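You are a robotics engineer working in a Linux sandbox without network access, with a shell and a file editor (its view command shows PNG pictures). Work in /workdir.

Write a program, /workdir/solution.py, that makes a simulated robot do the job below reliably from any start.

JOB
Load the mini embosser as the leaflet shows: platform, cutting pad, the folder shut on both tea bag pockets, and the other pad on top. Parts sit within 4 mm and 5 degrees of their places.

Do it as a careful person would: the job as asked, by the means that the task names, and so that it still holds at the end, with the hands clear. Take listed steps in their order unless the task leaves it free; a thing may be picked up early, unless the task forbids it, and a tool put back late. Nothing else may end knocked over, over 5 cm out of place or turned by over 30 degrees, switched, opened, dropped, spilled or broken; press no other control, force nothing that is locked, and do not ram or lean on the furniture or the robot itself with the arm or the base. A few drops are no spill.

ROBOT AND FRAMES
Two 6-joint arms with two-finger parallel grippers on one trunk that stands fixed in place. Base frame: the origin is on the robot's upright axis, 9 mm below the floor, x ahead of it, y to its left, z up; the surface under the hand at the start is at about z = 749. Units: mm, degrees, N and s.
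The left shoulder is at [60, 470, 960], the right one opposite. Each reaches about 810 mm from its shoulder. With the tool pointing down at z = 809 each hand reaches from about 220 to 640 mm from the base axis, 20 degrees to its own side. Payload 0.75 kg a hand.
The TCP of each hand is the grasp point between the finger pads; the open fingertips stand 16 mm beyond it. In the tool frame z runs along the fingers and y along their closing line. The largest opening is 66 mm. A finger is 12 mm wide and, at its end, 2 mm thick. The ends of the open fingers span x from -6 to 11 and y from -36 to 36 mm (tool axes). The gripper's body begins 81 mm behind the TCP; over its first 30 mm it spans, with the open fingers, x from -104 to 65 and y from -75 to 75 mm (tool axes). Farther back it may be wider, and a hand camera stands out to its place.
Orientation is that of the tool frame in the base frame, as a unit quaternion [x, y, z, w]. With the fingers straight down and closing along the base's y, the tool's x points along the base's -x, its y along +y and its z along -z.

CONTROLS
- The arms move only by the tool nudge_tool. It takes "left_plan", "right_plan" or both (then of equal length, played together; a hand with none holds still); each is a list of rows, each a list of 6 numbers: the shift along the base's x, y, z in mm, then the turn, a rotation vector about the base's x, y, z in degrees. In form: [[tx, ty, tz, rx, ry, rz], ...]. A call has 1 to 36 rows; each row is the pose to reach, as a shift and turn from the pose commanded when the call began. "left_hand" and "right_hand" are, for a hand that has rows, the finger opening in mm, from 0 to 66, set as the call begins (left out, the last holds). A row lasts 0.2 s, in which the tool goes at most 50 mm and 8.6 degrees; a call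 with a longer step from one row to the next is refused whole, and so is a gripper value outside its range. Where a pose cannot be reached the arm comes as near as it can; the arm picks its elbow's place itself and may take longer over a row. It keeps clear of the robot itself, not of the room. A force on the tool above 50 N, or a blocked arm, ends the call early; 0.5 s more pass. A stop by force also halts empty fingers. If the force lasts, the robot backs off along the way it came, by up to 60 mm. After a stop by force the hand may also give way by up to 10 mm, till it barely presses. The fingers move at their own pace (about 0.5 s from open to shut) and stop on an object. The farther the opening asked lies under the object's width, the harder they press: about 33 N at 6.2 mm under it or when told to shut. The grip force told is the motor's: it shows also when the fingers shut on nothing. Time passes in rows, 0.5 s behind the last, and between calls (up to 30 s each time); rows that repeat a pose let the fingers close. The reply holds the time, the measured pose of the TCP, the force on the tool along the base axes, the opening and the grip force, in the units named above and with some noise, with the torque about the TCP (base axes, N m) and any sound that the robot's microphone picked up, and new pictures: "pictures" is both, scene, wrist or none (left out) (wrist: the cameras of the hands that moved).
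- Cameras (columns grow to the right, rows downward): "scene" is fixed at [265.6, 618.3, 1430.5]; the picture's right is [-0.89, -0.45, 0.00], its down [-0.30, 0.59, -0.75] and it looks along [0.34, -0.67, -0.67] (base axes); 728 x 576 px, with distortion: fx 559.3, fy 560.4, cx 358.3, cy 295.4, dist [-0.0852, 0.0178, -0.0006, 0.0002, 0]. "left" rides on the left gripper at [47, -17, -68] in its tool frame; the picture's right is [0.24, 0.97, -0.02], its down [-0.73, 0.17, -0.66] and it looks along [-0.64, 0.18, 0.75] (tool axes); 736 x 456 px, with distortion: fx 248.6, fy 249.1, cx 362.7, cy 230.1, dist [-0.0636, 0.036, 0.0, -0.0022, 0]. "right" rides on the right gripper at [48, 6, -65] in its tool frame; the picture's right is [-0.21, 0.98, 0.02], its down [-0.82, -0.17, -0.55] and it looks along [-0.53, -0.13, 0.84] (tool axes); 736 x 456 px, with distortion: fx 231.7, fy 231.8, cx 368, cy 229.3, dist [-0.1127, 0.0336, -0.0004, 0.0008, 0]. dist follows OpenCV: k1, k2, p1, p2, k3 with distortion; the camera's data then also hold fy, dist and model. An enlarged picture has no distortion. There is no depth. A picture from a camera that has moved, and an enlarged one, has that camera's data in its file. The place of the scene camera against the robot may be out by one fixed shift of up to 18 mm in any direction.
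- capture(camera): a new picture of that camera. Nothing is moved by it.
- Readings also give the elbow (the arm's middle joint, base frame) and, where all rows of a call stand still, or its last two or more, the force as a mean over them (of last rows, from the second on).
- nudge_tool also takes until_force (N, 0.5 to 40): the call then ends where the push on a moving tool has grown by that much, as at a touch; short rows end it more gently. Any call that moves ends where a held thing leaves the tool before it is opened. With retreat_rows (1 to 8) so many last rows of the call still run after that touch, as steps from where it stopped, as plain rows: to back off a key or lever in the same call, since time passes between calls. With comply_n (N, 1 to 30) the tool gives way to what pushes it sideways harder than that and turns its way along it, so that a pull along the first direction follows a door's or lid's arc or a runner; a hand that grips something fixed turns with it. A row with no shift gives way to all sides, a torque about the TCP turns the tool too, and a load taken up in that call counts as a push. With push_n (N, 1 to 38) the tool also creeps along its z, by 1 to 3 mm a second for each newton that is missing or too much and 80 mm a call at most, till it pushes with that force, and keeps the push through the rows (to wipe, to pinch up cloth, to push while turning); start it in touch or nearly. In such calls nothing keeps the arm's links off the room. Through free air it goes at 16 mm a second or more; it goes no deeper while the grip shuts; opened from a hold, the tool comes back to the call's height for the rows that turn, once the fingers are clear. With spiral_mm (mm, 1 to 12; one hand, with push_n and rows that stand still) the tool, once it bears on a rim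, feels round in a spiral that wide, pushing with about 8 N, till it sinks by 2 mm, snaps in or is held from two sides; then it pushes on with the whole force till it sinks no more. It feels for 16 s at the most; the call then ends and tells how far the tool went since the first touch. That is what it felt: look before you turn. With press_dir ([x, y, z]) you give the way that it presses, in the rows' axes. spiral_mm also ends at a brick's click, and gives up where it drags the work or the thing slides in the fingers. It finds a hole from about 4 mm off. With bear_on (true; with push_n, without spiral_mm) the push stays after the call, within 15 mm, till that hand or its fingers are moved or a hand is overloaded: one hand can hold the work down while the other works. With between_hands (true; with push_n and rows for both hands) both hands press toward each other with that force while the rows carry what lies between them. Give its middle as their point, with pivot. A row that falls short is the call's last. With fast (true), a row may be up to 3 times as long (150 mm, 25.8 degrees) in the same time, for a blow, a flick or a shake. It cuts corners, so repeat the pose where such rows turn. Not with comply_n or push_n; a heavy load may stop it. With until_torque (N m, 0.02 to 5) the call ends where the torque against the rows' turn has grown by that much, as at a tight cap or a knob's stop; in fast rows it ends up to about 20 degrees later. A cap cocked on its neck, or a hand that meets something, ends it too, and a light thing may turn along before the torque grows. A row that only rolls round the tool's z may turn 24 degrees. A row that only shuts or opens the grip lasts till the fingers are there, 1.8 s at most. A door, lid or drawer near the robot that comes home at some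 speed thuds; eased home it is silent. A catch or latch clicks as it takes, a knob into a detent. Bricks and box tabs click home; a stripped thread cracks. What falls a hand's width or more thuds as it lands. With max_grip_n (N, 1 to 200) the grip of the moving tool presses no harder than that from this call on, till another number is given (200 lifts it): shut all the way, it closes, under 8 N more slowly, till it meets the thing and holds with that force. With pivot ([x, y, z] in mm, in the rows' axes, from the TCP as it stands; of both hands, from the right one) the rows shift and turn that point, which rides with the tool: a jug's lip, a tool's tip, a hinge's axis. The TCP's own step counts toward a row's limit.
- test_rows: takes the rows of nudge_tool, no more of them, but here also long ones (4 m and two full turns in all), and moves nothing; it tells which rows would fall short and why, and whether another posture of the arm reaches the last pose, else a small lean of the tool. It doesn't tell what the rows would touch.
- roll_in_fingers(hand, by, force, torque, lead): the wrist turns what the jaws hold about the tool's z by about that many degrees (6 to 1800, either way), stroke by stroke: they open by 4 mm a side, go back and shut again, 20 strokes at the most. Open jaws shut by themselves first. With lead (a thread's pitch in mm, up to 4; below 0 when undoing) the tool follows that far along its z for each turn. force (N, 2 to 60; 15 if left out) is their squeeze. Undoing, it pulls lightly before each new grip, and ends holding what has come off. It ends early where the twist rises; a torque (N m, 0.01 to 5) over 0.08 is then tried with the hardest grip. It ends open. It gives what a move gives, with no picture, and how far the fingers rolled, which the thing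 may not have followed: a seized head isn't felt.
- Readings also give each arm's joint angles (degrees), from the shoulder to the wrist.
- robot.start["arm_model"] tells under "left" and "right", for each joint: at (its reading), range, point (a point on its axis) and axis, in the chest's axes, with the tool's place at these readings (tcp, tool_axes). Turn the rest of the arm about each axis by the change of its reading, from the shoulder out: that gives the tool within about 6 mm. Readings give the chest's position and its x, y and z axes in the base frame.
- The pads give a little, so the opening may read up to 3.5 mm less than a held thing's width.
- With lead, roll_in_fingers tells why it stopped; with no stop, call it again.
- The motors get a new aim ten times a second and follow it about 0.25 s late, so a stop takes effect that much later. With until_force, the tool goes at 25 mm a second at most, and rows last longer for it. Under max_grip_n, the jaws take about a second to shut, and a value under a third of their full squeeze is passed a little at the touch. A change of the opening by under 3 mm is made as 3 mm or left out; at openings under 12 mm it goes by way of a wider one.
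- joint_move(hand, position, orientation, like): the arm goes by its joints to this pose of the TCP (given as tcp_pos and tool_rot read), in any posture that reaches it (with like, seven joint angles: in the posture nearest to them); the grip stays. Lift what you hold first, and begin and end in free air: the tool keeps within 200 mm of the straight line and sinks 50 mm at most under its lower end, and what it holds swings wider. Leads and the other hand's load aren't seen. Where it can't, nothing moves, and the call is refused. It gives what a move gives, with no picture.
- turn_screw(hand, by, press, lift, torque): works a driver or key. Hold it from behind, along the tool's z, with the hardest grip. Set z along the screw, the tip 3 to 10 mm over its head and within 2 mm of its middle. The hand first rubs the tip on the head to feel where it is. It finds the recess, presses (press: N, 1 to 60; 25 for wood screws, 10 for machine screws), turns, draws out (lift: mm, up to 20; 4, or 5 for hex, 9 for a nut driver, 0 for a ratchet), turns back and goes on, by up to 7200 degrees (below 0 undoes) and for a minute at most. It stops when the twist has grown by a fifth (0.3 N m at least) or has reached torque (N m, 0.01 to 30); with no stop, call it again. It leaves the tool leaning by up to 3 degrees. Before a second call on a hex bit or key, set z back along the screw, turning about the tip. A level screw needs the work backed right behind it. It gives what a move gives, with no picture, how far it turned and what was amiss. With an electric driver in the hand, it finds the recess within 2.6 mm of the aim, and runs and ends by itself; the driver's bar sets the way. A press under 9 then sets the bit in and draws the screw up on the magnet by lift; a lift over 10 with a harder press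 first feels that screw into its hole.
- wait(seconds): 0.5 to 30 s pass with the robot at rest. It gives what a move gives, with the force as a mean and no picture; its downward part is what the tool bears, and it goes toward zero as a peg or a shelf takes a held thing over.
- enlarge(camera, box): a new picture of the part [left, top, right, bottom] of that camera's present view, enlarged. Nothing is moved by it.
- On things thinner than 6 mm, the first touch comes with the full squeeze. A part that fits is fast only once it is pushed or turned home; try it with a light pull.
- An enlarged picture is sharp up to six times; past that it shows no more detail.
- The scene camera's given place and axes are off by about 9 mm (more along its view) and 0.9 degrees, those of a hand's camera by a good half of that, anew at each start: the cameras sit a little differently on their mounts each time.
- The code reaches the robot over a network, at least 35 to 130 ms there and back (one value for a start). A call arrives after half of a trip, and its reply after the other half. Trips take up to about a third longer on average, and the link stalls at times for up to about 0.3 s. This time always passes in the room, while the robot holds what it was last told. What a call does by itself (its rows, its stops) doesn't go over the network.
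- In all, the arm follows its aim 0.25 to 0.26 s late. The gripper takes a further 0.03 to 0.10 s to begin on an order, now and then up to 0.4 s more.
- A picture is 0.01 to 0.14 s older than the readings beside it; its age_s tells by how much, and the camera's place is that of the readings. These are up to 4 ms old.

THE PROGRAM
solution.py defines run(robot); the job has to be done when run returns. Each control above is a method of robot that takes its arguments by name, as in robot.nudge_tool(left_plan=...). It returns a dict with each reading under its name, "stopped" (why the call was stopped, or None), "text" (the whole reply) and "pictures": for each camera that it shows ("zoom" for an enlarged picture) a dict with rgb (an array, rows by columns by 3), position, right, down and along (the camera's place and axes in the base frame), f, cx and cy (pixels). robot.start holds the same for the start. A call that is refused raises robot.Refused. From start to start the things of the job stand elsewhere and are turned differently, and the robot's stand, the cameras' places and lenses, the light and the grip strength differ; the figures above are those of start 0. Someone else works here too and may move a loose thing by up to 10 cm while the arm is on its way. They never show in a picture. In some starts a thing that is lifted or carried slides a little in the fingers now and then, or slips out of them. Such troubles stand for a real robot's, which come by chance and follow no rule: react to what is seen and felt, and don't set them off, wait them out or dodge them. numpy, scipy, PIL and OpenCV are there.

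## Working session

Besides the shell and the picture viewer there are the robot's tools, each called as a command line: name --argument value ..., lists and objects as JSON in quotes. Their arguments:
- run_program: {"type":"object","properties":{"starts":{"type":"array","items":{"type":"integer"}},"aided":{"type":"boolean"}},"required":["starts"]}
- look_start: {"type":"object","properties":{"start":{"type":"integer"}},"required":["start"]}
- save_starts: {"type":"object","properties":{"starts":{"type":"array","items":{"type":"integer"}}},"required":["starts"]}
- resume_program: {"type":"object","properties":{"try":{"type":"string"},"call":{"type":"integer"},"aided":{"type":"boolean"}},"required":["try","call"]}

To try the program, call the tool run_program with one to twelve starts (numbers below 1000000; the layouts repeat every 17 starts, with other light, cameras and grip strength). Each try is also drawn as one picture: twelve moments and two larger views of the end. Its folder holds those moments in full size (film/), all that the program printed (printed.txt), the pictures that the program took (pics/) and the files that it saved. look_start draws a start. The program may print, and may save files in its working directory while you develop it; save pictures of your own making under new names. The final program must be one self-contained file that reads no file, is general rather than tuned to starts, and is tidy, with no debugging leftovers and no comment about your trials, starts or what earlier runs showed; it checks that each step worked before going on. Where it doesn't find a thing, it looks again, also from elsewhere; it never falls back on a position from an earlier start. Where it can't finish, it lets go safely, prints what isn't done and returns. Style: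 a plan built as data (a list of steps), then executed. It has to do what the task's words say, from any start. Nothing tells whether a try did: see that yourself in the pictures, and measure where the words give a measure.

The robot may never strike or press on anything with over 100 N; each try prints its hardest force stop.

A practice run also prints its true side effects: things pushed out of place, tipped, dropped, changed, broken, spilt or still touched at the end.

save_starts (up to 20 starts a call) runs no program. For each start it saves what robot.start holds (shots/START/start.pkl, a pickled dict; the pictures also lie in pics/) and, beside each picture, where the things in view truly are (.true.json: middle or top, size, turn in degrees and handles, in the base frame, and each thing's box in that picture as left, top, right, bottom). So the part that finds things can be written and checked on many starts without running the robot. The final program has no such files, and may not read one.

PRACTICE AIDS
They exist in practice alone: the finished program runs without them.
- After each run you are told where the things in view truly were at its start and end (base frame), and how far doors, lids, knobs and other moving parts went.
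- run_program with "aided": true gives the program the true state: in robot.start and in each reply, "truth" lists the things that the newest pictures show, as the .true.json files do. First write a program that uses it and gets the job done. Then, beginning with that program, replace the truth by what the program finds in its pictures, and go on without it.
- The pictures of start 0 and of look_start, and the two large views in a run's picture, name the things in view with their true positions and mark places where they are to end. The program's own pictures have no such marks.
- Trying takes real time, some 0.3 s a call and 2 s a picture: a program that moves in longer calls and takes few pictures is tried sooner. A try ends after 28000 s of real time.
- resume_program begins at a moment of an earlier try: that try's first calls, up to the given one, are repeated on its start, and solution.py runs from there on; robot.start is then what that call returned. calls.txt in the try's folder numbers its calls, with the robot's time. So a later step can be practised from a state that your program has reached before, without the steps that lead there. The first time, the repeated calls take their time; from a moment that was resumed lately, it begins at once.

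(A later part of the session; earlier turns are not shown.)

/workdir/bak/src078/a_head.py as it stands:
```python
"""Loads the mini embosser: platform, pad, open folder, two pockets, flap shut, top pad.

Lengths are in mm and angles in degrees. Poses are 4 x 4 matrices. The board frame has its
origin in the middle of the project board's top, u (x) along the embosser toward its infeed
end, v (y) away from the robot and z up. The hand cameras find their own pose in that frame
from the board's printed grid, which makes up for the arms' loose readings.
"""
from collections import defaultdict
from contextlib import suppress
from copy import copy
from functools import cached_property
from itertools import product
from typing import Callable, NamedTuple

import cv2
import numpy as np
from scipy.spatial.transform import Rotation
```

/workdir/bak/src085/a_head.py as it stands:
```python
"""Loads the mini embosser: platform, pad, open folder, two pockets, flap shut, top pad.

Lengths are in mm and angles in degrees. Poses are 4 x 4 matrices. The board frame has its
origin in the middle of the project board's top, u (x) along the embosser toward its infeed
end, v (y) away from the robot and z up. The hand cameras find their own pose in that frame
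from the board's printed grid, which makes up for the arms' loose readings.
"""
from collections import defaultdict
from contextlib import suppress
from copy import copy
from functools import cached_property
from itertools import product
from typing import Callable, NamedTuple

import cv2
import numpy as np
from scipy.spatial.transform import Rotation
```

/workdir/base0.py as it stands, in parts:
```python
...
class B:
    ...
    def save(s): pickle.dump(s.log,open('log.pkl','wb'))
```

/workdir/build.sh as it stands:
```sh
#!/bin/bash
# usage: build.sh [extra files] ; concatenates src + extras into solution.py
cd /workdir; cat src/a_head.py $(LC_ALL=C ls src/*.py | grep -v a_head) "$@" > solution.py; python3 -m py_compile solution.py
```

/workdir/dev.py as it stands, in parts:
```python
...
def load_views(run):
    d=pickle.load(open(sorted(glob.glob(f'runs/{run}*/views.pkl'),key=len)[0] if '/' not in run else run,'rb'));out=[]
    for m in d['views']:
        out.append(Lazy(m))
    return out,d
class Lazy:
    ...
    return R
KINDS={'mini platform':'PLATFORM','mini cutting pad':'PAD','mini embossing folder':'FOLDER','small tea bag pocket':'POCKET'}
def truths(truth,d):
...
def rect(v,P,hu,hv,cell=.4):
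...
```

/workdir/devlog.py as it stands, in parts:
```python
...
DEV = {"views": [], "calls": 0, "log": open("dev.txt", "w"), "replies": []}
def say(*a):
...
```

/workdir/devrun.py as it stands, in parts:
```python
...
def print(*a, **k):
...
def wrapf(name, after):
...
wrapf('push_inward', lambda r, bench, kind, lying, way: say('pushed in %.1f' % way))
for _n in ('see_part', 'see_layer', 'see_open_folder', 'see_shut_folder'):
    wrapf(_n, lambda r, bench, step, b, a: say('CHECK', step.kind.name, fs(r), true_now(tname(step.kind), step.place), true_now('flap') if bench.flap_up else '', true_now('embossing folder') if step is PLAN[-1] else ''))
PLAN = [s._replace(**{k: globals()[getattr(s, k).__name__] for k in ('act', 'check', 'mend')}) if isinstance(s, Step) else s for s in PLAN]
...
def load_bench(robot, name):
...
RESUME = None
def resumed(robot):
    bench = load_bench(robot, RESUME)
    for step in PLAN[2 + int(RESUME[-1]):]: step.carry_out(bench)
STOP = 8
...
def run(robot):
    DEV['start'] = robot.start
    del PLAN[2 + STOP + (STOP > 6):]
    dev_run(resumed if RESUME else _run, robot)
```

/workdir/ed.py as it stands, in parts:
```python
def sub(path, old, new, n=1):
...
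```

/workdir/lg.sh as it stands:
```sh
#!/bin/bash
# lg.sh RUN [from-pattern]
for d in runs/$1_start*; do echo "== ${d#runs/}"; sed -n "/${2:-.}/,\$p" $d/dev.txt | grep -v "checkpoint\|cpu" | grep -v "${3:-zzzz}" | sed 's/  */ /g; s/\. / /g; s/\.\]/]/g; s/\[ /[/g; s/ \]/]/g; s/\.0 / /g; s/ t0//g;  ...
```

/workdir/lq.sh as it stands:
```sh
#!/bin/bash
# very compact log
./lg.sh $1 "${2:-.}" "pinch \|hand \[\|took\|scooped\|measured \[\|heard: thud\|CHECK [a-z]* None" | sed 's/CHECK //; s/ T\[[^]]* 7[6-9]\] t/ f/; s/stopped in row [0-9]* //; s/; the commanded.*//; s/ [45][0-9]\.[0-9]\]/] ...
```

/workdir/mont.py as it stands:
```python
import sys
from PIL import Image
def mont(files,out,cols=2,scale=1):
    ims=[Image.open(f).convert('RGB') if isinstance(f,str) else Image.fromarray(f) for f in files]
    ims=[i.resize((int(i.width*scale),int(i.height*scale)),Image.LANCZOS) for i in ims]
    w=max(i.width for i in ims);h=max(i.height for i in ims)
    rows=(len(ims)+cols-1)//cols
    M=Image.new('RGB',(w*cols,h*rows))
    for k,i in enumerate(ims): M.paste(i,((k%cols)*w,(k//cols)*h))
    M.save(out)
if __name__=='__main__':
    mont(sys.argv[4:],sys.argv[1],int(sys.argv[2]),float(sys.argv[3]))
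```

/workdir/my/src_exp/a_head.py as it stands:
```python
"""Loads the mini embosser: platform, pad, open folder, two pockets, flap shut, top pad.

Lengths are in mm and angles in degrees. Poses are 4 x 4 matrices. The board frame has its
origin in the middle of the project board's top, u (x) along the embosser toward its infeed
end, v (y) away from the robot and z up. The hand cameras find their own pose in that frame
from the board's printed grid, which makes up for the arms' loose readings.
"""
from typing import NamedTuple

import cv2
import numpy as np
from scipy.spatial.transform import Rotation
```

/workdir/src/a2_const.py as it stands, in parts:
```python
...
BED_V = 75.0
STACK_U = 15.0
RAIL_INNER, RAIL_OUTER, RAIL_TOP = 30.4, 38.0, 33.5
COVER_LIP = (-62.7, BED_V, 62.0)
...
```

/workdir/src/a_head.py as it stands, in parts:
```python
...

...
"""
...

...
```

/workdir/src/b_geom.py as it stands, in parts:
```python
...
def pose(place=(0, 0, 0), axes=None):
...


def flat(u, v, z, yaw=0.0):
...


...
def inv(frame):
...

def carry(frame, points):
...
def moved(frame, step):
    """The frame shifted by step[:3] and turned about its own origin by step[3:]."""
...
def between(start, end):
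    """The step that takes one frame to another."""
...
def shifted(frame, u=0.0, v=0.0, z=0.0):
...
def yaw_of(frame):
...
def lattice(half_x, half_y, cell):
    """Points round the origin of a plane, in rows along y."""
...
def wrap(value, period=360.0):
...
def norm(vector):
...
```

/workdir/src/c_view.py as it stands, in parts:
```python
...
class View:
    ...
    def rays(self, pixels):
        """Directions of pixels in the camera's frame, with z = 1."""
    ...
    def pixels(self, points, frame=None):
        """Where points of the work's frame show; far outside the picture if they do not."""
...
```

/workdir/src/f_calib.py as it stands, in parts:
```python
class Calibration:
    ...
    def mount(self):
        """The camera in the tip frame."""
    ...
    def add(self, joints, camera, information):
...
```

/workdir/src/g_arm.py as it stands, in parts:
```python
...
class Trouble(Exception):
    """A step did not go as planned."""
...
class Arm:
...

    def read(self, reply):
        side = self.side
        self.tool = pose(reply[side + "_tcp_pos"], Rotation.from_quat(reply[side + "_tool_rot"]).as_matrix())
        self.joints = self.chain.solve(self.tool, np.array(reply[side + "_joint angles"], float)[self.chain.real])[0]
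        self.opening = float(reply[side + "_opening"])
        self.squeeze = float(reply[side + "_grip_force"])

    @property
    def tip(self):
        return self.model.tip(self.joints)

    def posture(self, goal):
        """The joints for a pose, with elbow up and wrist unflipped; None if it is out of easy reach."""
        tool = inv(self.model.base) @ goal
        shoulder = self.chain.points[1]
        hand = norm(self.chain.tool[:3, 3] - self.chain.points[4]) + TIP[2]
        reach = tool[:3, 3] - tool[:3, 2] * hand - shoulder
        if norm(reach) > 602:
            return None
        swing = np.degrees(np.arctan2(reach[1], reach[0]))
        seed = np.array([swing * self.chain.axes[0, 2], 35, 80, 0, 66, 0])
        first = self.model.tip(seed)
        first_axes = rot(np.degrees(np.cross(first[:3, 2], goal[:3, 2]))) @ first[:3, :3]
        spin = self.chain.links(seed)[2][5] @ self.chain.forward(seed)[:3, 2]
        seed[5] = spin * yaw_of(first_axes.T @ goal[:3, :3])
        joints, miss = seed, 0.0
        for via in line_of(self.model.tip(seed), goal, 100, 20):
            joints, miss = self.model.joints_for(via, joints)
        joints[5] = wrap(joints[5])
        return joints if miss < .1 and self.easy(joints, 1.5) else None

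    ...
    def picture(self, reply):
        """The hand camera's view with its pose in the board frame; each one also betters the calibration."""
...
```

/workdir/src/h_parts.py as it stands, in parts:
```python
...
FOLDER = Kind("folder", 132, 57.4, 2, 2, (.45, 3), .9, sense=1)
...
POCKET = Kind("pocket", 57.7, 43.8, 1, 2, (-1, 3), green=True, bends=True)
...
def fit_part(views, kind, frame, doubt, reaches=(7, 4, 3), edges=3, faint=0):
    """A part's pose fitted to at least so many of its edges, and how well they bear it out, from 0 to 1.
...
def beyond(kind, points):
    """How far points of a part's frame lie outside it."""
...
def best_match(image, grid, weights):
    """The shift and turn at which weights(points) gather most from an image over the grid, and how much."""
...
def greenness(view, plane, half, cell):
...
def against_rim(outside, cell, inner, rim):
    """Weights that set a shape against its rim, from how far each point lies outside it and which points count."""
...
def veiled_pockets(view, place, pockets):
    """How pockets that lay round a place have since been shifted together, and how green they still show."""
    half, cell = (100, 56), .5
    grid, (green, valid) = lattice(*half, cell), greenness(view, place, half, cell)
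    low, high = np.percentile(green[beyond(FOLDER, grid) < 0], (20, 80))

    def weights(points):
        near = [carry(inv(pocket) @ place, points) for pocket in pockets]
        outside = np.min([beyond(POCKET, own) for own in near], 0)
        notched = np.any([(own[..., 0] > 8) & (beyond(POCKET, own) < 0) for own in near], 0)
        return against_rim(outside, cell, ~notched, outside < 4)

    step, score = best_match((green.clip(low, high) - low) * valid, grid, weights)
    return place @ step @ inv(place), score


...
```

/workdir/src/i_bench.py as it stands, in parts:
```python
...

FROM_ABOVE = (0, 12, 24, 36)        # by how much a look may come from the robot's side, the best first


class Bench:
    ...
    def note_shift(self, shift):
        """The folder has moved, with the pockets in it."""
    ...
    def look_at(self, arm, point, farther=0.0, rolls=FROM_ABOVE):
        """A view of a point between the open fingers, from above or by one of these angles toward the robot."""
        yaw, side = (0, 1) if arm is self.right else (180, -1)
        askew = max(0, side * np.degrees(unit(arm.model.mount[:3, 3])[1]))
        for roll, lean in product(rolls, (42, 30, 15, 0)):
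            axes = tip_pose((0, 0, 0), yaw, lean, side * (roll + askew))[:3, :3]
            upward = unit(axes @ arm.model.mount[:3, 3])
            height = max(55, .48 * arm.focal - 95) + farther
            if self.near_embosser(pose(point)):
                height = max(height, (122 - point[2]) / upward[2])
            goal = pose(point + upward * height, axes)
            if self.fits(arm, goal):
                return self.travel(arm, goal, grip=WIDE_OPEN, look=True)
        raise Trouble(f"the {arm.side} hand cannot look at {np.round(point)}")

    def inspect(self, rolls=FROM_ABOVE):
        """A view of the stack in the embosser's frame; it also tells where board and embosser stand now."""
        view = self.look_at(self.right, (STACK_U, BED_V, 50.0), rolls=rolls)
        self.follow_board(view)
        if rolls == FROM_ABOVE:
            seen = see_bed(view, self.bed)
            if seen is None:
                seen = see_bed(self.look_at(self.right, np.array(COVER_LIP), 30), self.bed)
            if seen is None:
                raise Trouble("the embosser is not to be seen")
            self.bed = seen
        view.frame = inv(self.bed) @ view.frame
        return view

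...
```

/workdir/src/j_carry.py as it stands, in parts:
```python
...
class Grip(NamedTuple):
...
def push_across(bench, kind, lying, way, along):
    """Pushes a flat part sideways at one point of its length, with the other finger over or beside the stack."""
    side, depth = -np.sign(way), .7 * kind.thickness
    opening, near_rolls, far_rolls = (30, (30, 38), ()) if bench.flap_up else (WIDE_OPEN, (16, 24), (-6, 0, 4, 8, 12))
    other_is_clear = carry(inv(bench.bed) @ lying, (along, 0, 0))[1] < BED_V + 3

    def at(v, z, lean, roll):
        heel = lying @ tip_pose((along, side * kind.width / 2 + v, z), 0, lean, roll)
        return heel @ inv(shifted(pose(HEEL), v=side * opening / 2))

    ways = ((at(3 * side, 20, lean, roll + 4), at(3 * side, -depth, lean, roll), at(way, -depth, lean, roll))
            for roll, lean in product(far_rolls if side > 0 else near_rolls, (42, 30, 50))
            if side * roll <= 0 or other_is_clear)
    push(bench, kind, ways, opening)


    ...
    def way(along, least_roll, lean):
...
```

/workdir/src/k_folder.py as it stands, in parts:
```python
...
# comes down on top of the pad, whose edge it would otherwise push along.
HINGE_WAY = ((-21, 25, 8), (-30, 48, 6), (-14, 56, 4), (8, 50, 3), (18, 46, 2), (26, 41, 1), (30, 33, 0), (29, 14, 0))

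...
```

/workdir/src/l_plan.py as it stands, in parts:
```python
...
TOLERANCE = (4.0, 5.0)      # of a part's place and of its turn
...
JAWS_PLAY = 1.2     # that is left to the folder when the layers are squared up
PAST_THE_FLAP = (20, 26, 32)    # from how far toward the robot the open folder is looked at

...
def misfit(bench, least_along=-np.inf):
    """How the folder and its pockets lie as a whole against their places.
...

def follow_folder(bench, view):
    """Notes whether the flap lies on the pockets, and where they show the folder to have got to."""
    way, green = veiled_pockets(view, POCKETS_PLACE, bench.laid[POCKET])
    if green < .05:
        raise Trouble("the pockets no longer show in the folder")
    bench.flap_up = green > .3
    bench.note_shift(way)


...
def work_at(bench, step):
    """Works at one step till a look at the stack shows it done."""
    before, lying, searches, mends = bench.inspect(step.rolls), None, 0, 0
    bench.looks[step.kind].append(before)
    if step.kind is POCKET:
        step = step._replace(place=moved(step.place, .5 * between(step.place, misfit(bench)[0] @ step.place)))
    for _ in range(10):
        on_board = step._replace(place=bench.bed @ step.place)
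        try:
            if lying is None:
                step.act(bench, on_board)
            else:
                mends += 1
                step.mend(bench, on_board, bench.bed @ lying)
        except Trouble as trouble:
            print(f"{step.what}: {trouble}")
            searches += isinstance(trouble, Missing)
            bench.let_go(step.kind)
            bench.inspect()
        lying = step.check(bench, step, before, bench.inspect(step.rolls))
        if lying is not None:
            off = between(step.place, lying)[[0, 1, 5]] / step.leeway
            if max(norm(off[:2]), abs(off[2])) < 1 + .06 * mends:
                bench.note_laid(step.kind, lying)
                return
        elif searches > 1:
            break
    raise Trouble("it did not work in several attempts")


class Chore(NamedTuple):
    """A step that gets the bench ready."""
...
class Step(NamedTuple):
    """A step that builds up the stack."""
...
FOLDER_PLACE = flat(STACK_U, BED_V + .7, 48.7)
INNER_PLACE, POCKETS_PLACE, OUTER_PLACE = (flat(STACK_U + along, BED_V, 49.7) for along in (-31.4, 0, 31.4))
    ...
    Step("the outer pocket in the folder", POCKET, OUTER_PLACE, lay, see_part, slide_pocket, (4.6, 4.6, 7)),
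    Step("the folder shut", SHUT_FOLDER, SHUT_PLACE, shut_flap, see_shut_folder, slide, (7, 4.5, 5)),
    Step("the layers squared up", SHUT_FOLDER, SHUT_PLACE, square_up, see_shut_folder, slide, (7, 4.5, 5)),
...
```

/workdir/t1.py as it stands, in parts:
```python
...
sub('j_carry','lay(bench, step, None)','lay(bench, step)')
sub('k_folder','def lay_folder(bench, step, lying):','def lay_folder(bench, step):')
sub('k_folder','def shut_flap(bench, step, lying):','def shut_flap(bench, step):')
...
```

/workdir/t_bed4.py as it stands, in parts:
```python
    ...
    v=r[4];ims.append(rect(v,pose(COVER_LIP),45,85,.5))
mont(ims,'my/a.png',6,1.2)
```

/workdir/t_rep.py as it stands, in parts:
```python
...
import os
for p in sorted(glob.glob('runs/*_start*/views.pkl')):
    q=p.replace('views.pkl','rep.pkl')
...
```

```bash
cd /workdir && cat > t_gz.py <<'E'
from dev import *
out=pickle.load(open('my/beds.pkl','rb'));seen=set();rows=[]
for run,m,T in out:
    if run[4:] in seen: continue
    seen.add(run[4:]);v=Lazy(m)()
    d=carry(inv(v.frame),v.tip[:3,3]);top=v.rays([[v.cols/2,0]])[0];lip=carry(inv(v.frame),COVER_LIP)
    a=lambda d:np.degrees(np.arctan2(d[1],d[2]))
    px=v.pixels(np.array(COVER_LIP)+np.array([(-5,-45,0),(-5,0,0),(-5,25,0)]))
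    rows.append((a(d)-a(top),run,a(d),a(lip)-a(top),v.focal[0],px[:,1].min(),*v.frame[:3,3]))
rows.sort()
for r in rows[:14]+rows[30:31]+rows[-2:]: print(r[1],np.round([r[0],*r[2:]]))
E
python3 t_gz.py
```

```text
086_start116 [ 23. -13.  -1. 344. -26.  54.  77. 214.]
086_start113 [ 26. -11.   5. 303.  23.  62.  77. 218.]
059_start56 [ 30. -15.   8. 249.  37.  65.  76. 218.]
086_start117 [ 32. -10.   8. 279.  43.  58.  77. 220.]
086_start111 [ 32.  -2.  10. 342.  63.  52.  76. 230.]
072_start106 [ 33.  -8.  11. 276.  53.  64.  77. 212.]
059_start64 [ 34. -14.  11. 232.  54.  59.  76. 216.]
054_start38 [ 34. -10.  11. 252.  49.  56.  75. 208.]
054_start36 [ 34.  -7.  12. 268.  65.  53.  75. 225.]
086_start115 [ 35. -11.  10. 235.  51.  52.  76. 211.]
072_start103 [ 35. -11.  12. 252.  60.  63.  75. 205.]
060_start74 [ 35. -12.  10. 228.  54.  55.  76. 206.]
060_start65 [ 35.  -7.  11. 253.  55.  50.  76. 214.]
054_start40 [ 35.  -8.  11. 263.  53.  58.  77. 210.]
054_start35 [ 40.  -4.  16. 243.  87.  54.  77. 217.]
060_start66 [ 48.   2.  25. 236. 136.  44.  76. 229.]
060_start67 [ 50.   2.  27. 215. 140.  39.  75. 228.]
```

```bash
cd /workdir && cat > t_bed5.py <<'E'
from dev import *
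out=pickle.load(open('my/beds.pkl','rb'))[::4]
V,d=load_views('086_start116');out+=[('116f',l.m,np.zeros(3)) for l in V if l.call in(34,79,81,105,146)]
def lipu(view,LIP):
    half, cell, lip = (45, 85), .5, pose(LIP)
    green, valid = greenness(view, lip, half, cell)
    def weights(points):
        front, side = points[..., 0], -points[..., 1] - RAIL_OUTER
        along, corner = (abs(front) < 4) & (abs(side + 30) < 30), (abs(side) < 8) & (abs(front + 3) < 2.5)
        return (2 * against_rim(front, cell, along, along) + against_rim(side, cell, corner, corner)) / 3
    step, score = best_match((green - np.median(green)).clip(0, .25) * valid, lattice(*half, cell), weights)
    return step[0,3],step[1,3],yaw_of(step),score
rows=[]
for run,m,T in out:
    if run=='086_start116': continue
    v=Lazy(m)();e=v.frame[:3,3]-COVER_LIP;r=lipu(v,COVER_LIP)
    rows.append((e[0]/e[2],*(np.array(r[:3])-T),r[3]))
    if run=='116f': print(np.round(rows[-1],2),np.round(e))
R=np.array(rows);R=R[abs(R[:,1])<10]
for a,b in((0,.4),(.4,.64),(.64,.7),(.7,.76),(.76,1)):
    s=R[(R[:,0]>a)&(R[:,0]<=b)];print(a,b,len(s),s.mean(0),s.std(0))
E
python3 t_bed5.py
```

```text
[ 0.25  0.   -4.5  -5.25  0.19] [ 46.  -0. 186.]
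[ 0.24 -4.5  -2.    4.5   0.15] [ 45.  -1. 188.]
[ 0.24 -4.5  -2.    4.5   0.15] [ 44.  -0. 185.]
[ 0.24 -2.5  -2.5   0.75  0.15] [ 45.   1. 185.]
[ 0.24 -1.5  -6.5  -6.75  0.18] [ 44.   1. 186.]
0 0.4 5 [ 0.24 -2.6  -3.5  -0.45  0.16] [0.   1.74 1.76 4.76 0.02]
0.4 0.64 4 [ 0.61  0.28 -0.6  -1.31  0.21] [0.01 0.29 0.18 0.32 0.01]
0.64 0.7 26 [ 0.67 -0.47 -0.73 -1.38  0.21] [0.01 0.95 0.59 0.68 0.01]
0.7 0.76 27 [ 0.74 -0.17 -0.75 -1.28  0.21] [0.02 0.91 0.69 0.57 0.01]
0.76 1 39 [ 0.8  -0.39 -0.32 -0.79  0.22] [0.04 0.63 0.46 0.54 0.01]
```

```bash
cd /workdir && cat ed.py && python3 - <<'E'
from ed import *
sub('g_arm','''    def posture(self, goal):''','''    @property
    def headroom(self):
        """The angle from the fingertips up to the top edge of the camera's picture."""
        to_tips, to_edge = inv(self.model.mount)[:3, 3], self.sight[0, self.sight.shape[1] // 2]
        return np.degrees(np.arctan2(*to_tips[1:]) - np.arctan2(*to_edge[1:]))

    def posture(self, goal):''')
sub('i_bench','''            goal = pose(point + upward * height, axes)
''','''            ahead = np.radians(max(0, HEADROOM - arm.headroom)) * (height + norm(arm.model.mount[:3, 3]))
            goal = pose(point + upward * height - (side * ahead, 0, 0), axes)
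''')
sub('i_bench','''the best first
''','''the best first
HEADROOM = 31       # the least angle that a look takes in beyond its point
''')
sub('i_bench','''self.look_at(self.right, np.array(COVER_LIP), 30), self.bed)''','''self.look_at(self.right, (STACK_U + 10, BED_V, 50.0), 70), self.bed)''')
sub('k_folder','''HINGE_WAY = ((-21, 25, 8), (-30, 48, 6), (-14, 56, 4), (8, 50, 3), (18, 46, 2), (26, 41, 1), (30, 33, 0), (29, 14, 0))''',
'''HINGE_WAY = ((-21, 25, 8), (-30, 48, 6), (-18, 64, 4), (2, 62, 3), (8, 50, 3), (18, 46, 2), (26, 41, 1), (30, 33, 0),
             (29, 14, 0))''')
sub('l_plan','''        step = step._replace(place=moved(step.place, .5 * between(step.place, misfit(bench)[0] @ step.place)))
''','''        step = step._replace(place=pocket_aim(bench, step.place))
''')
sub('l_plan','''def follow_folder(''','''def pocket_aim(bench, place):
    """Where to lay a pocket so that it comes to its place as the folder is squared up and trimmed."""
    squared, trimmed = (between(place, shift @ place) for shift in (bench.laid[FOLDER][0] @ inv(FOLDER_PLACE), misfit(bench)[0]))
    return moved(place, (squared * (0, 1, 0, 0, 0, 1) + trimmed) / 2)


def follow_folder(''')
E
cat t_fp.py | head -30; ls t_*.py | tr '\n' ' '; grep -l veiled t_*.py
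```

```text
def sub(path, old, new, n=1):
    path = path if '/' in path or path.endswith('.py') else __import__('glob').glob(f'src/{path}*')[0]
    s=open(path).read(); assert s.count(old)>=1,(path,old); open(path,'w').write(s.replace(old,new) if n==0 else s.replace(old,new,n))
def fn(path, head, new):
    """replace the def/class starting with `head` (incl. indentation) up to next def at same or lower indentation"""
    import re
    path = path if '/' in path or path.endswith('.py') else __import__('glob').glob(f'src/{path}*')[0]
    s=open(path).read(); i=s.index('\n'+head)+1; ind=len(head)-len(head.lstrip())
    m=re.compile(r'\n+(?= {0,%d}\S)|\n*\Z'%ind).search(s,i+len(head))
    open(path,'w').write(s[:i]+new.strip('\n')+s[m.start():])
from dev import *
# t_fp.py run KIND from to : search per view + fit against truth
run,K,a,b=sys.argv[1],globals()[sys.argv[2]],int(sys.argv[3]),int(sys.argv[4]);V,d=load_views(run)
for l in V:
    if a<=l.call<=b and l.side=='right':
        v=l();T=[t for t in truths(v.truth,d) if t[0] is K and t[1][2,3]<30]
        if not T or v.tip[1,3]>0: continue
        f=T[0][1];fs=search([v],K,f[:2,3],(110,110),sorted({K.thickness,12}))
        print(l.call,v.tip[:3,3].round(),'T',f[:3,3].round(1),T[0][2],[(g[:3,3].round(1),round(yaw_of(g),1),np.degrees(g[2,:2]).round()) for g in fs])
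t_53.py t_65.py t_arc.py t_b2.py t_bed.py t_bed2.py t_bed3.py t_bed4.py t_bed5.py t_bias.py t_bj.py t_cage.py t_clip.py t_cover.py t_dr.py t_dr2.py t_drop.py t_f.py t_f2.py t_f3.py t_f4.py t_fall.py t_far.py t_fb.py t_fold2.py t_folder.py t_fp.py t_g.py t_g2.py t_g3.py t_g4.py t_g5.py t_gz.py t_h2.py t_h3.py t_hand.py t_l2.py t_l3.py t_l4.py t_land.py t_layer.py t_lie.py t_mc.py t_near.py t_p0.py t_p1.py t_p2.py t_pitch.py t_ps.py t_pz.py t_r2.py t_reach.py t_rep.py t_route.py t_rp.py t_sc.py t_search.py t_sk.py t_st.py t_stack.py t_sw.py t_tip.py t_tr.py t_vp.py t_vp2.py t_vp3.py t_w.py t_w2.py t_x.py t_clip.py
t_vp2.py
```

```bash
cd /workdir; cat > t_pp0.py <<'E'
from dev import *
import re
out=[]
for p in sorted(glob.glob('runs/*_start*/views.pkl')):
    run=p.split('/')[1]
    if run[:3] not in ('054','055','059','060','064','072','073','082','083','086'): continue
    txt=open(p.replace('views.pkl','dev.txt')).read()
    P=re.findall(r'CHECK pocket \[([^\]]*)\] (\S+)',txt);S=re.findall(r'\[(\d+)\] CHECK shut folder \[',txt)
    P=[flat(*map(float,a.split()),float(b)) for a,b in P]
    inner=[x for x in P if x[0,3]<15];outer=[x for x in P if x[0,3]>15]
    if not(inner and outer and S): continue
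    V,d=load_views(p)
    l=[l for l in V if l.call<=int(S[-1]) and l.side=='right'][-1];m=l.m
    e=[x for x in m['truth'] or [] if 'board' in x['name']]
    if not e: continue
    B=inv(flat(*e[0]['centre'],e[0]['yaw']))
    T=sorted([B@flat(*x['centre'],x['yaw']) for x in m['truth'] if 'pocket' in x['name']],key=lambda f:f[0,3])
    F=[B@flat(*x['centre'],x['yaw']) for x in m['truth'] if 'embossing folder' in x['name']]
    if len(T)==2 and F: out.append((run,m,[inner[-1],outer[-1]],T,F[0]))
pickle.dump(out,open('my/veil.pkl','wb'));print(len(out))
E
python3 t_pp0.py; cat > t_pp.py <<'E'
from dev import *
out=pickle.load(open('my/veil.pkl','rb'));A=[];ims=[]
def each(view,pockets):
    res=[]
    for i,p in enumerate(pockets):
        half,cell=(38,31),.4
        grid,(green,valid)=lattice(*half,cell),greenness(view,p,half,cell)
        low,high=np.percentile(green[beyond(POCKET,grid)<4],(15,70))
        def weights(points):
            o=beyond(POCKET,points)
            return against_rim(o,cell,(o>-W)&(points[...,0]<XM),(o<3)&(points[...,0]<XM))
        step,score=best_match((green.clip(low,high)-low)*valid,grid,weights)
        res.append(p@step)
    return res
def edges(view,pockets,doubt):
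    return [fit_part([view],POCKET,p,doubt,(3,3),faint=1)[0] for p in pockets]
W,XM=4,18
for run,m,P,T,F in out:
    v=Lazy(m)();way,g=veiled_pockets(v,POCKETS_PLACE,P);R=[way@p for p in P]
    E=[R,each(v,R),edges(v,R,(1.5,1.5,.01,0,0,2,0))]
    A.append([[between(t,e)[[0,1,5]] for t,e in zip(T,X)] for X in E])
    if len(ims)<8: ims.append(rect(v,POCKETS_PLACE,80,40,.4))
A=np.array(A);mont(ims,'my/a.png',3,1)
for k in range(3):
    a=A[:,k];print(k,'median',np.median(a,0).ravel(),'sd',a.std(0).ravel(),'mad',1.48*np.median(abs(a-np.median(a,0)),0).ravel())
np.save('my/pp.npy',A)
E
python3 t_pp.py
```

```text
21
0 median [ 0.37  0.12  0.35 -0.11  0.35  0.1 ] sd [0.55 0.38 0.83 0.71 0.42 0.85] mad [0.49 0.36 0.74 0.94 0.54 0.74]
1 median [0.41 0.4  0.25 0.39 0.48 0.15] sd [0.46 0.42 0.72 0.59 0.35 0.74] mad [0.32 0.42 0.59 0.72 0.39 0.96]
2 median [-0.13 -0.02  0.23 -0.2   0.24 -0.01] sd [0.5  0.39 0.42 0.64 0.35 0.36] mad [0.47 0.41 0.59 0.78 0.46 0.44]
```

View /workdir/my/a.png

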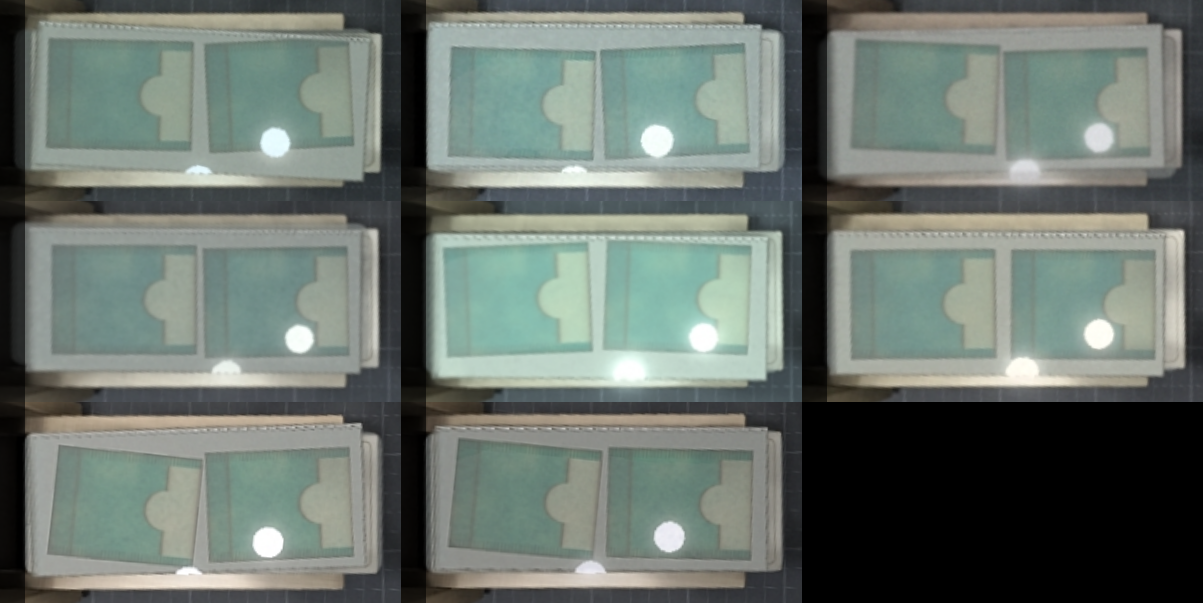

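```bash
cd /workdir && python3 - <<'E'
from ed import *
sub('h_parts','''    """How pockets that lay round a place have since been shifted together, and how green they still show."""''','''    """Where pockets that lay round a place have since got to, more or less together, and how green they still show."""''')
sub('h_parts','''    return place @ step @ inv(place), score
''','''    together = (place @ step @ inv(place) @ pocket for pocket in pockets)
    return [fit_part([view], POCKET, pocket, (1.5, 1.5, 0, 0, 0, 2, 0))[0] for pocket in together], score


def amid(frames):
    """The level pose halfway between two, with x from the first to the second."""
    first, second = (frame[:2, 3] for frame in frames)
    return flat(*(first + second) / 2, 0, np.degrees(np.arctan2(*(second - first)[::-1])))
''')
sub('l_plan','''    way, green = veiled_pockets(''','''    pockets, green = veiled_pockets(''')
sub('l_plan','''    bench.note_shift(way)
''','''    bench.note_shift(amid(pockets) @ inv(amid(bench.laid[POCKET])))
    bench.laid[POCKET] = pockets
''')
E
for f in runs/0[78]*/dev.txt; do grep -A1 "CHECK pocket" $f | grep -q "pushed\|slid" && echo $f; done; cat my/g.py my/res.py | head -60; cat t_land.py
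```

```text
runs/082_start100/dev.txt

def stack(tag, bench):
    b = [t for t in DEV['start']['truth'] if 'board' in t['name']]
    if b: DEV['B'] = inv(flat(*b[0]['centre'], b[0]['yaw']))
    B = DEV['B']
    ts = sorted([(carry(B, t['centre'])[2] + .001 * carry(B, t['centre'])[0], '%s(%.1f %.1f %.0f)' % (t['name'].split()[-1][:3], *(carry(B, t['centre'])[:2] - (15, 75)), wrap(t['yaw'] - yaw_of(inv(B)), 180))) for t in DEV['last']['truth'] if ('pad' in t['name'] or 'pocket' in t['name'] or t['name'] == 'embossing folder') and 'yaw' in t and carry(B, t['centre'])[2] > 30])
    say(tag, *[t[1] for t in ts])



def resumed(robot):
    bench = load_bench(robot, RESUME)
    step = PLAN[-3]
    now = see_shut_folder(bench, step, None, bench.inspect())
    stack('start', bench)
    for ask in (-1.5, -1, 3, -2.5, 3, -1, -2):
        was = now
        slide(bench, step._replace(place=bench.bed @ shifted(now, ask)), bench.bed @ now)
        now = see_shut_folder(bench, step, None, bench.inspect())
        w = between(was, now)
        stack('TRIAL %s %s ends %.1f %.1f' % (ask, w[[0, 1, 5]].round(1), w[1] + .77 * w[5], w[1] - .77 * w[5]), bench)
RESUME='/workdir/runs/072_start107/step7'
import glob,re,sys,numpy as np
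np.set_printoptions(precision=2,suppress=True,linewidth=200)
R=[]
for pat in sys.argv[1:]:
  for p in sorted(glob.glob(f'runs/{pat}*/dev.txt')):
    step=0;F=None;fresh=False;hand=None
    for l in open(p):
        m=re.search(r'checkpoint step(\d)',l)
        if m: step=int(m[1])
        m=re.search(r'CHECK folder \[(.*?)\] (\S+)',l)
        if m: F=np.r_[np.array(m[1].split(),float)[:2]-(15,75.7),float(m[2])]
        if 'took pocket' in l: fresh=True;tilt=float(re.search(r' t(\d+)',l)[1])
        if 'PRINT' in l: fresh=False
        m=re.search(r'droop 0 \[(.*?)\] (\S+) t\d+ TRUE\[(.*?)\] (\S+) t(\d+)',l)
        if m: hand=np.r_[np.array(m[3].split(),float)-np.array(m[1].split(),float),float(m[5])]
        m=re.search(r'CHECK pocket \[(.*?)\] (\S+)',l)
        if m and fresh and F is not None:
            fresh=False;e=np.r_[np.array(m[1].split(),float)[:2]-(15+31.4*(2*step-7),75),float(m[2])]-F/2
            R.append((int(p[5:8]),int(p.split('start')[1].split('/')[0]),step,*e,*hand,tilt))
R=np.array(R);ok=(R[:,8]<8)&(abs(R[:,5])<6.5)
for s in(3,4):
    X=R[ok&(R[:,2]==s)];print(s,len(X),X[:,3:].mean(0),X[:,3:].std(0))
print(np.corrcoef(R[ok][:,3:].T)[:3]);print(R[(np.hypot(R[:,3],R[:,4]-.7)>3)|(abs(R[:,5]-.7)>4)])
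```

```bash
cd /workdir && cat > my/g2.py <<'E'

def stack(tag, bench):
    b = [t for t in DEV['last']['truth'] if 'board' in t['name']]
    if b: DEV['B'] = inv(flat(*b[0]['centre'], b[0]['yaw']))
    B = DEV['B']
    ts = sorted([(round(carry(B, t['centre'])[2]) + .001 * carry(B, t['centre'])[0], '%s(%.1f %.1f %.0f)' % (t['name'].split()[-1][:3], *(carry(B, t['centre'])[:2] - (15, 75)), wrap(t['yaw'] - yaw_of(inv(B)), 180))) for t in DEV['last']['truth'] if ('pad' in t['name'] or 'pocket' in t['name'] or 'embossing folder' in t['name']) and 'yaw' in t and carry(B, t['centre'])[2] > 30])
    say(tag, *[t[1] for t in ts])

def resumed(robot):
    bench = load_bench(robot, RESUME)
    view = bench.inspect(); stack('start', bench)
    fit = lambda view: [fit_part([view], POCKET, p, (4, 4, .2, 0, 0, 4, 0), faint=1)[0] for p in bench.laid[POCKET]]
    bench.laid[POCKET] = fit(view)
    for i, along, dz in ((0, 19, 0), (1, -19, 0), (0, -19, 0), (1, 19, 0), (0, 19, -.5), (1, -19, -.5)):
        was = bench.laid[POCKET]
        try: push_across(bench, POCKET, shifted(bench.bed @ was[i], z=dz), 2.0, along)
        except Trouble as t: say(t)
        bench.laid[POCKET] = fit(bench.inspect())
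        stack('TRIAL %s %s %s' % ((i, along, dz), *(between(a, b)[[0, 1, 5]].round(1) for a, b in zip(was, bench.laid[POCKET]))), bench)
E
echo "RESUME='/workdir/runs/086_start115/step5'" > my/res.py; ./build.sh devlog.py devrun.py my/g2.py my/res.py; grep "checkpoint step5" runs/086*/dev.txt
```

```text
runs/086_start102/dev.txt:[269] checkpoint step5
runs/086_start103/dev.txt:[143] checkpoint step5
runs/086_start104/dev.txt:[195] checkpoint step5
runs/086_start105/dev.txt:[189] checkpoint step5
runs/086_start108/dev.txt:[179] checkpoint step5
runs/086_start111/dev.txt:[160] checkpoint step5
runs/086_start112/dev.txt:[203] checkpoint step5
runs/086_start113/dev.txt:[187] checkpoint step5
runs/086_start114/dev.txt:[196] checkpoint step5
runs/086_start115/dev.txt:[173] checkpoint step5
runs/086_start117/dev.txt:[255] checkpoint step5
```

resume_program --try "086_start115" --call 173 --aided true

```text
start 115: the program ran to its end; ended at 510 s after 67 calls; force stops 0; side effects: none; picture: runs/087_start115/film.png
truly, at the start (base frame, mm): mini platform middle [577.0, -267.0, 762.0], turned 83.0 degrees; mini cutting pad middle [485.0, -269.0, 767.0], turned -94.0 degrees; mini embossing folder middle [390.0, 195.0, 769.0], turned -102.0 degrees; small tea bag pocket middle [390.0, 32.0, 766.0], turned -88.0 degrees; small tea bag pocket middle [383.0, -82.0, 766.0], turned -96.0 degrees; mini cutting pad middle [382.0, -263.0, 767.0], turned -92.0 degrees; grey project board middle [495.0, -49.0, 755.0], turned -93.0 degrees; mini folder flap middle [446.0, 183.0, 769.0], turned to 180.0 degrees (shut 0.0, open 180.0); mini crank middle [554.0, 40.0, 822.0], turned to -0.0 degrees (shut 0.0, open 360.0); mini embosser middle [573.0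, 9.0, 804.0], turned -93.0 degrees; mini roller middle [575.0, 32.0, 775.0], turned to -0.0 degrees (shut 0.0, open 360.0)
truly, at the end (base frame, mm): mini platform middle [569.0, -70.0, 792.0], turned -93.0 degrees; mini cutting pad middle [485.0, -269.0, 767.0], turned -94.0 degrees; mini embossing folder middle [570.0, -69.0, 803.0], turned -94.0 degrees; small tea bag pocket middle [575.0, -102.0, 805.0], turned -95.0 degrees; small tea bag pocket middle [575.0, -38.0, 805.0], turned -88.0 degrees; mini cutting pad middle [570.0, -68.0, 800.0], turned -94.0 degrees; mini folder flap middle [602.0, -71.0, 833.0], turned to 92.1 degrees (shut 0.0, open 180.0); mini embosser middle [573.0, 9.0, 804.0], turned -93.0 degrees; mini crank middle [554.0, 40.0, 822.0], turned to -0.3 degrees (shut 0.0, open 360.0); grey project board middle [495.0, -49.0, 755.0], turned -93.0 degrees; mini roller middle [575.0, 32.0, 775.0], turned to -0.3 degrees (shut 0.0, open 360.0); leaflet middle [771.0, -25.0, 876.0], turned -96.0 degrees
truly, parts that move: mini folder flap turns from 0 (shut) to 180 (open) degrees: 180 at the start, 91.4 to 180 on the way, 92.1 at the end; mini crank turns from 0 (shut) to 360 (open) degrees: -0 at the start, -0.3 to -0 on the way, -0.3 at the end; mini roller turns from 0 (shut) to 360 (open) degrees: -0 at the start, -0.3 to -0 on the way, -0.3 at the end
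```

```bash
cd /workdir && cat runs/087*/dev.txt | cut -c1-220
```

```text
[1] start pad(0.1 -0.1 -1) fol(1.1 -0.1 0) poc(-30.0 0.3 1) poc(33.2 -0.4 0)
[9] pushed 19 2.0
[11] TRIAL (0, 19, 0) [-0.4  1.3  2.2] [-0.2 -0.1 -0.3] pad(0.1 -0.1 -1) fol(1.1 -0.1 0) poc(-30.0 1.3 4) poc(33.1 0.6 0)
[18] pushed -19 2.0
[20] TRIAL (1, -19, 0) [0.4 0.  0. ] [ 0.2  1.5 -4.6] pad(0.1 -0.1 -1) fol(1.1 -0.1 0) poc(-30.0 1.3 4) poc(32.1 1.6 -5)
[31] pushed -19 2.0
[33] TRIAL (0, -19, 0) [-0.   1.9 -0.7] [ 0.   1.2 -0.5] pad(0.0 0.9 -1) fol(1.0 0.9 -1) poc(-30.1 3.3 3) poc(33.0 2.6 -5)
[39] pushed 19 2.0
[41] TRIAL (1, 19, 0) [ 0.5 -0.1  0. ] [0.4 2.  4.3] pad(0.0 0.9 -1) fol(1.0 0.9 -1) poc(-30.1 3.3 3) poc(32.9 4.6 -1)
[50] pushed 19 2.0
[52] TRIAL (0, 19, -0.5) [0.1 1.2 2.3] [0.  0.2 0. ] pad(0.0 0.9 -1) fol(1.0 0.9 -1) poc(-30.2 4.3 5) poc(32.9 4.6 -1)
[65] pushed -19 2.0
[67] TRIAL (1, -19, -0.5) [ 0.  -0.4  0.2] [ 1.1  1.4 -0.2] pad(0.0 0.9 -1) fol(1.0 0.9 -1) poc(-30.2 4.3 5) poc(33.7 7.7 -2)
[67] cpu 5.880542554
```

```bash
cd /workdir; cat src/a_head.py; sed -n 1,100p src/b_geom.py | grep -A3 "^def between\|^def moved\|^def shifted\|^def levelled"; python3 - <<'E'
from ed import *
sub('l_plan','''def follow_folder(''','''def straighten_pockets(bench):
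    """Nudges the pockets by their near edges as long as that brings them well nearer to their places in the folder.

    The pocket that is left alone tells whether the folder has come along.
    """
    for _ in range(4):
        pockets, shift = bench.laid[POCKET], bench.laid[FOLDER][0] @ inv(FOLDER_PLACE)
        ways = [between(pocket, shift @ place)[[1, 5]] / TOLERANCE for pocket, place in zip(pockets, (INNER_PLACE, OUTER_PLACE))]
        nudges, left = zip(*(nnls(np.divide(NUDGED, TOLERANCE).T, way) for way in ways))
        gains = norm(np.array(ways)) ** 2 - np.square(left)
        if gains.max() < .3:
            break
        worst = gains.argmax()
        lying = bench.bed @ pockets[worst]
        for far, (across, turn) in zip(nudges[worst], NUDGED):
            if far > .7:
                with suppress(OutOfReach):
                    push_across(bench, POCKET, lying, far, np.sign(turn) * POCKET.length / 3)
                    lying = moved(lying, far * np.array([0, across, 0, 0, 0, turn]))
        view = bench.inspect()
        seen = [fit_part([view], POCKET, pocket, (4, 4, .2, 0, 0, 4, 0))[0] for pocket in pockets]
        if norm(between(pockets[1 - worst], seen[1 - worst])) > .8:
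            bench.note_shift(seen[1 - worst] @ inv(pockets[1 - worst]))
        bench.laid[POCKET] = seen


def follow_folder(''')
sub('l_plan','''PAST_THE_FLAP = (''','''NUDGED = ((.6, 1.5), (.6, -1.5))    # how a pocket shifts and turns for each millimetre that one end or the other is pushed
PAST_THE_FLAP = (''')
sub('l_plan','''    Step("the folder shut",''','''    Chore("the pockets straightened", straighten_pockets),
    Step("the folder shut",''')
E
```

```text
"""Loads the mini embosser: platform, pad, open folder, two pockets, flap shut, top pad.

Lengths are in mm and angles in degrees. Poses are 4 x 4 matrices. The board frame has its
origin in the middle of the project board's top, u (x) along the embosser toward its infeed
end, v (y) away from the robot and z up. The hand cameras find their own pose in that frame
from the board's printed grid, which makes up for the arms' loose readings.
"""
from collections import defaultdict
from contextlib import suppress
from copy import copy
from functools import cached_property
from itertools import product
from typing import Callable, NamedTuple

import cv2
import numpy as np
from scipy.spatial.transform import Rotation

def moved(frame, step):
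    """The frame shifted by step[:3] and turned about its own origin by step[3:]."""
    return pose(frame[:3, 3] + step[:3], rot(step[3:]) @ frame[:3, :3])

--
def between(start, end):
    """The step that takes one frame to another."""
    return np.r_[end[:3, 3] - start[:3, 3], rotvec(end[:3, :3] @ start[:3, :3].T)]

--
def shifted(frame, u=0.0, v=0.0, z=0.0):
    return pose((u, v, z)) @ frame


--
def levelled(frame, z=None):
    return flat(*frame[:2, 3], frame[2, 3] if z is None else z, yaw_of(frame))
```

```bash
cd /workdir && python3 - <<'E'
from ed import *
sub('a_head','from scipy.spatial','from scipy.optimize import nnls\nfrom scipy.spatial')
sub('l_plan','''        seen = [fit_part([view], POCKET, pocket, (4, 4, .2, 0, 0, 4, 0))[0] for pocket in pockets]
''','''        seen, scores = zip(*(fit_part([view], POCKET, pocket, (4, 4, .2, 0, 0, 4, 0), faint=1) for pocket in pockets))
        if min(scores) < .4:
            raise Trouble("a pocket no longer shows in the folder")
''')
sub('l_plan','bench.laid[POCKET] = seen','bench.laid[POCKET] = list(seen)')
sub('devrun.py',"PLAN[2 + int(RESUME[-1]):]","PLAN[2 + int(RESUME[-1]) + (RESUME[-1] > '5'):]")
sub('devrun.py',"2 + STOP + (STOP > 6)","2 + STOP + (STOP > 6) + (STOP > 5)")
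sub('devrun.py',"for _n in (","wrapf('straighten_pockets', lambda r, bench: say('straightened', *[between(a, b)[[0, 1, 5]].round(1) for a, b in zip((FOLDER_PLACE, INNER_PLACE, OUTER_PLACE), bench.laid[FOLDER] + bench.laid[POCKET])]))\nPLAN[7] = PLAN[7]._replace(carry_out=straighten_pockets)\nfor _n in (")
E
echo "RESUME='/workdir/runs/086_start112/step5'" > my/res.py; ./build.sh devlog.py devrun.py my/res.py
```

```text
(no output)
```

resume_program --try "086_start112" --call 203 --aided true

```text
start 112: the program ran to its end; ended at 568 s after 49 calls; force stops 0; side effects: none; picture: runs/088_start112/film.png
truly, at the start (base frame, mm): mini platform middle [619.0, -229.0, 758.0], turned 84.0 degrees; mini cutting pad middle [526.0, -232.0, 763.0], turned -86.0 degrees; mini embossing folder middle [374.0, 211.0, 765.0], turned 86.0 degrees; small tea bag pocket middle [389.0, 53.0, 762.0], turned -80.0 degrees; small tea bag pocket middle [398.0, -62.0, 762.0], turned -88.0 degrees; mini cutting pad middle [423.0, -241.0, 763.0], turned -84.0 degrees; grey project board middle [505.0, -13.0, 751.0], turned -85.0 degrees; mini folder flap middle [317.0, 215.0, 765.0], turned to 180.0 degrees (shut 0.0, open 180.0); mini crank middle [551.0, 83.0, 818.0], turned to -0.0 degrees (shut 0.0, open 360.0); mini embosser middle [574.0, 55.0, 800.0], turned -85.0 degrees; mini roller middle [572.0, 78.0, 771.0], turned to -0.0 degrees (shut 0.0, open 360.0)
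truly, at the end (base frame, mm): mini platform middle [581.0, -21.0, 788.0], turned -86.0 degrees; mini cutting pad middle [581.0, -23.0, 796.0], turned -85.0 degrees; mini embossing folder middle [653.0, -17.0, 792.0], turned -88.0 degrees; small tea bag pocket middle [705.0, -85.0, 765.0], turned -43.0 degrees; small tea bag pocket middle [700.0, 52.0, 762.0], turned -86.0 degrees; mini cutting pad middle [423.0, -241.0, 763.0], turned -84.0 degrees; mini embosser middle [574.0, 56.0, 800.0], turned -85.0 degrees; mini crank middle [551.0, 83.0, 818.0], turned to -0.3 degrees (shut 0.0, open 360.0); mini folder flap middle [668.0, -18.0, 752.0], turned to 87.6 degrees (shut 0.0, open 180.0); grey project board middle [505.0, -13.0, 751.0], turned -85.0 degrees; mini roller middle [572.0, 78.0, 771.0], turned to -0.3 degrees (shut 0.0, open 360.0); leaflet middle [787.0, 131.0, 872.0], turned -89.0 degrees
truly, parts that move: mini folder flap turns from 0 (shut) to 180 (open) degrees: 180 at the start, 78.7 to 180 on the way, 87.6 at the end; mini crank turns from 0 (shut) to 360 (open) degrees: -0 at the start, -0.3 to -0 on the way, -0.3 at the end; mini roller turns from 0 (shut) to 360 (open) degrees: -0 at the start, -0.3 to -0 on the way, -0.3 at the end
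```

```bash
cd /workdir && ./lq.sh 088; cat fin.py; python3 fin.py 088 8
```

```text
== 088_start112|[12] pushed 19 4.0|[24] pushed 19 3.5|[39] pushed 19 3.6|[47] pushed 19 3.7|[49] Traceback (most recent call last):| File "solution.py", line 2265, in dev_run| try: body(Logged(robot))| ~~~~^^^^^^^^^^^^^^^| File "solution.py", line 2336, in resumed| for step in PLAN[2 + int(RESUME[-1]) + (RESUME[-1] > '5'):]: step.carry_out(bench)| ~~~~~~~~~~~~~~^^^^^^^| File "solution.py", line 2307, in g| r = f(*a, **k); after(r, *a); return r| File "solution.py", line 2092, in straighten_pockets| raise Trouble("a pocket no longer shows in the folder")|<run_path>.Trouble: a pocket no longer shows in the folder||[49] PRINT RESUME[-1]) + (RESUME[-1] > '5'):]: step.carry_out(bench)| ~~~~~~~~~~~~~~^^^^^^^| File "solution.py", line 2307, in g| r = f(*a, **k); after(r, *a); return r| File "solution.py", line 2092, in straighten_pockets| raise Trouble("a pocket no longer shows in the folder")|<run_path>.Trouble: a pocket no longer shows in the folder||
from dev import *
import re
# fin.py RUN : final true offsets (u v yaw) of all parts, from the last aided reply
from t_stack import states
for run in sorted(glob.glob(f'runs/{sys.argv[1]}_*')):
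    s=states(run)
    for k in sys.argv[2] if len(sys.argv)>2 else '8':
        x=s.get(k,[]);x=[(t[0],t[1],t[2]-31.4*np.sign(t[2])*(t[1]=="pocket"),*t[3:]) for t in x];w=max([norm(np.array(t[2:4])) for t in x]+[0])
        print(run[9:],k,' '.join('%s(%.0f %.0f %.0f)'%(t[1][:3],*t[2:]) for t in x).replace('-0 ','0 ').replace('-0)','0)'),'worst %.1f'%w)
start112 8  worst 0.0
```

```bash
cd /workdir && python3 t_g3.py 088_start112 1 49
```

```text
1 [ 53. -22.  90.] 30.0 pad(2 -0 0) fol(3 3 5) poc(-30 4 2) poc(33 1 -2) fla(1 27 79.2)
10 [ 54. -14.  67.] 30.0 pad(2 -0 0) fol(2 5 7) poc(-31 5 4) poc(32 5 1) fla(-1 29 79.2)
21 [ 56. -10.  65.] 30.0 pad(2 -0 0) fol(2 8 9) poc(-31 6 7) poc(33 9 4) fla(-2 32 79.2)
22 [56. -8. 66.] 30.0 pad(2 -0 0) fol(3 9 11) poc(-30 6 8) poc(33 11 5) fla(-2 33 79.2)
36 [57. -2. 65.] 30.0 pad(2 -0 0) fol(4 11 14) poc(-30 8 11) poc(33 15 8) fla(-2 35 79.2)
37 [56. -2. 66.] 30.0 pad(2 -0 0) fol(4 12 14) poc(-30 8 12) poc(33 16 8) fla(-2 35 79.2)
45 [58.  4. 65.] 30.0 fol(2 72 -3) pad(2 -0 0) poc(50 92 -27) poc(-36 166 -2)
46 [59. -2. 67.] 30.0 fol(2 72 -3) pad(2 -0 0)
```

```bash
cd /workdir; python3 - <<'E'
from ed import *
sub('j_carry','(30, (30, 38), ()) if bench.flap_up','(12, (20, 30, 38), ()) if bench.flap_up')
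sub('my/g2.py','((0, 19, 0), (1, -19, 0), (0, -19, 0), (1, 19, 0), (0, 19, -.5), (1, -19, -.5))','((1, 19, 1.6), (0, -19, 1.6), (1, 19, 1), (0, -19, 1), (1, -19, .4), (0, 19, .4), (0, -19, -.2), (1, 19, -.2))')
sub('my/g2.py','2.0, along','1.5, along')
E
./build.sh devlog.py devrun.py my/g2.py my/res.py
```

```text
(no output)
```

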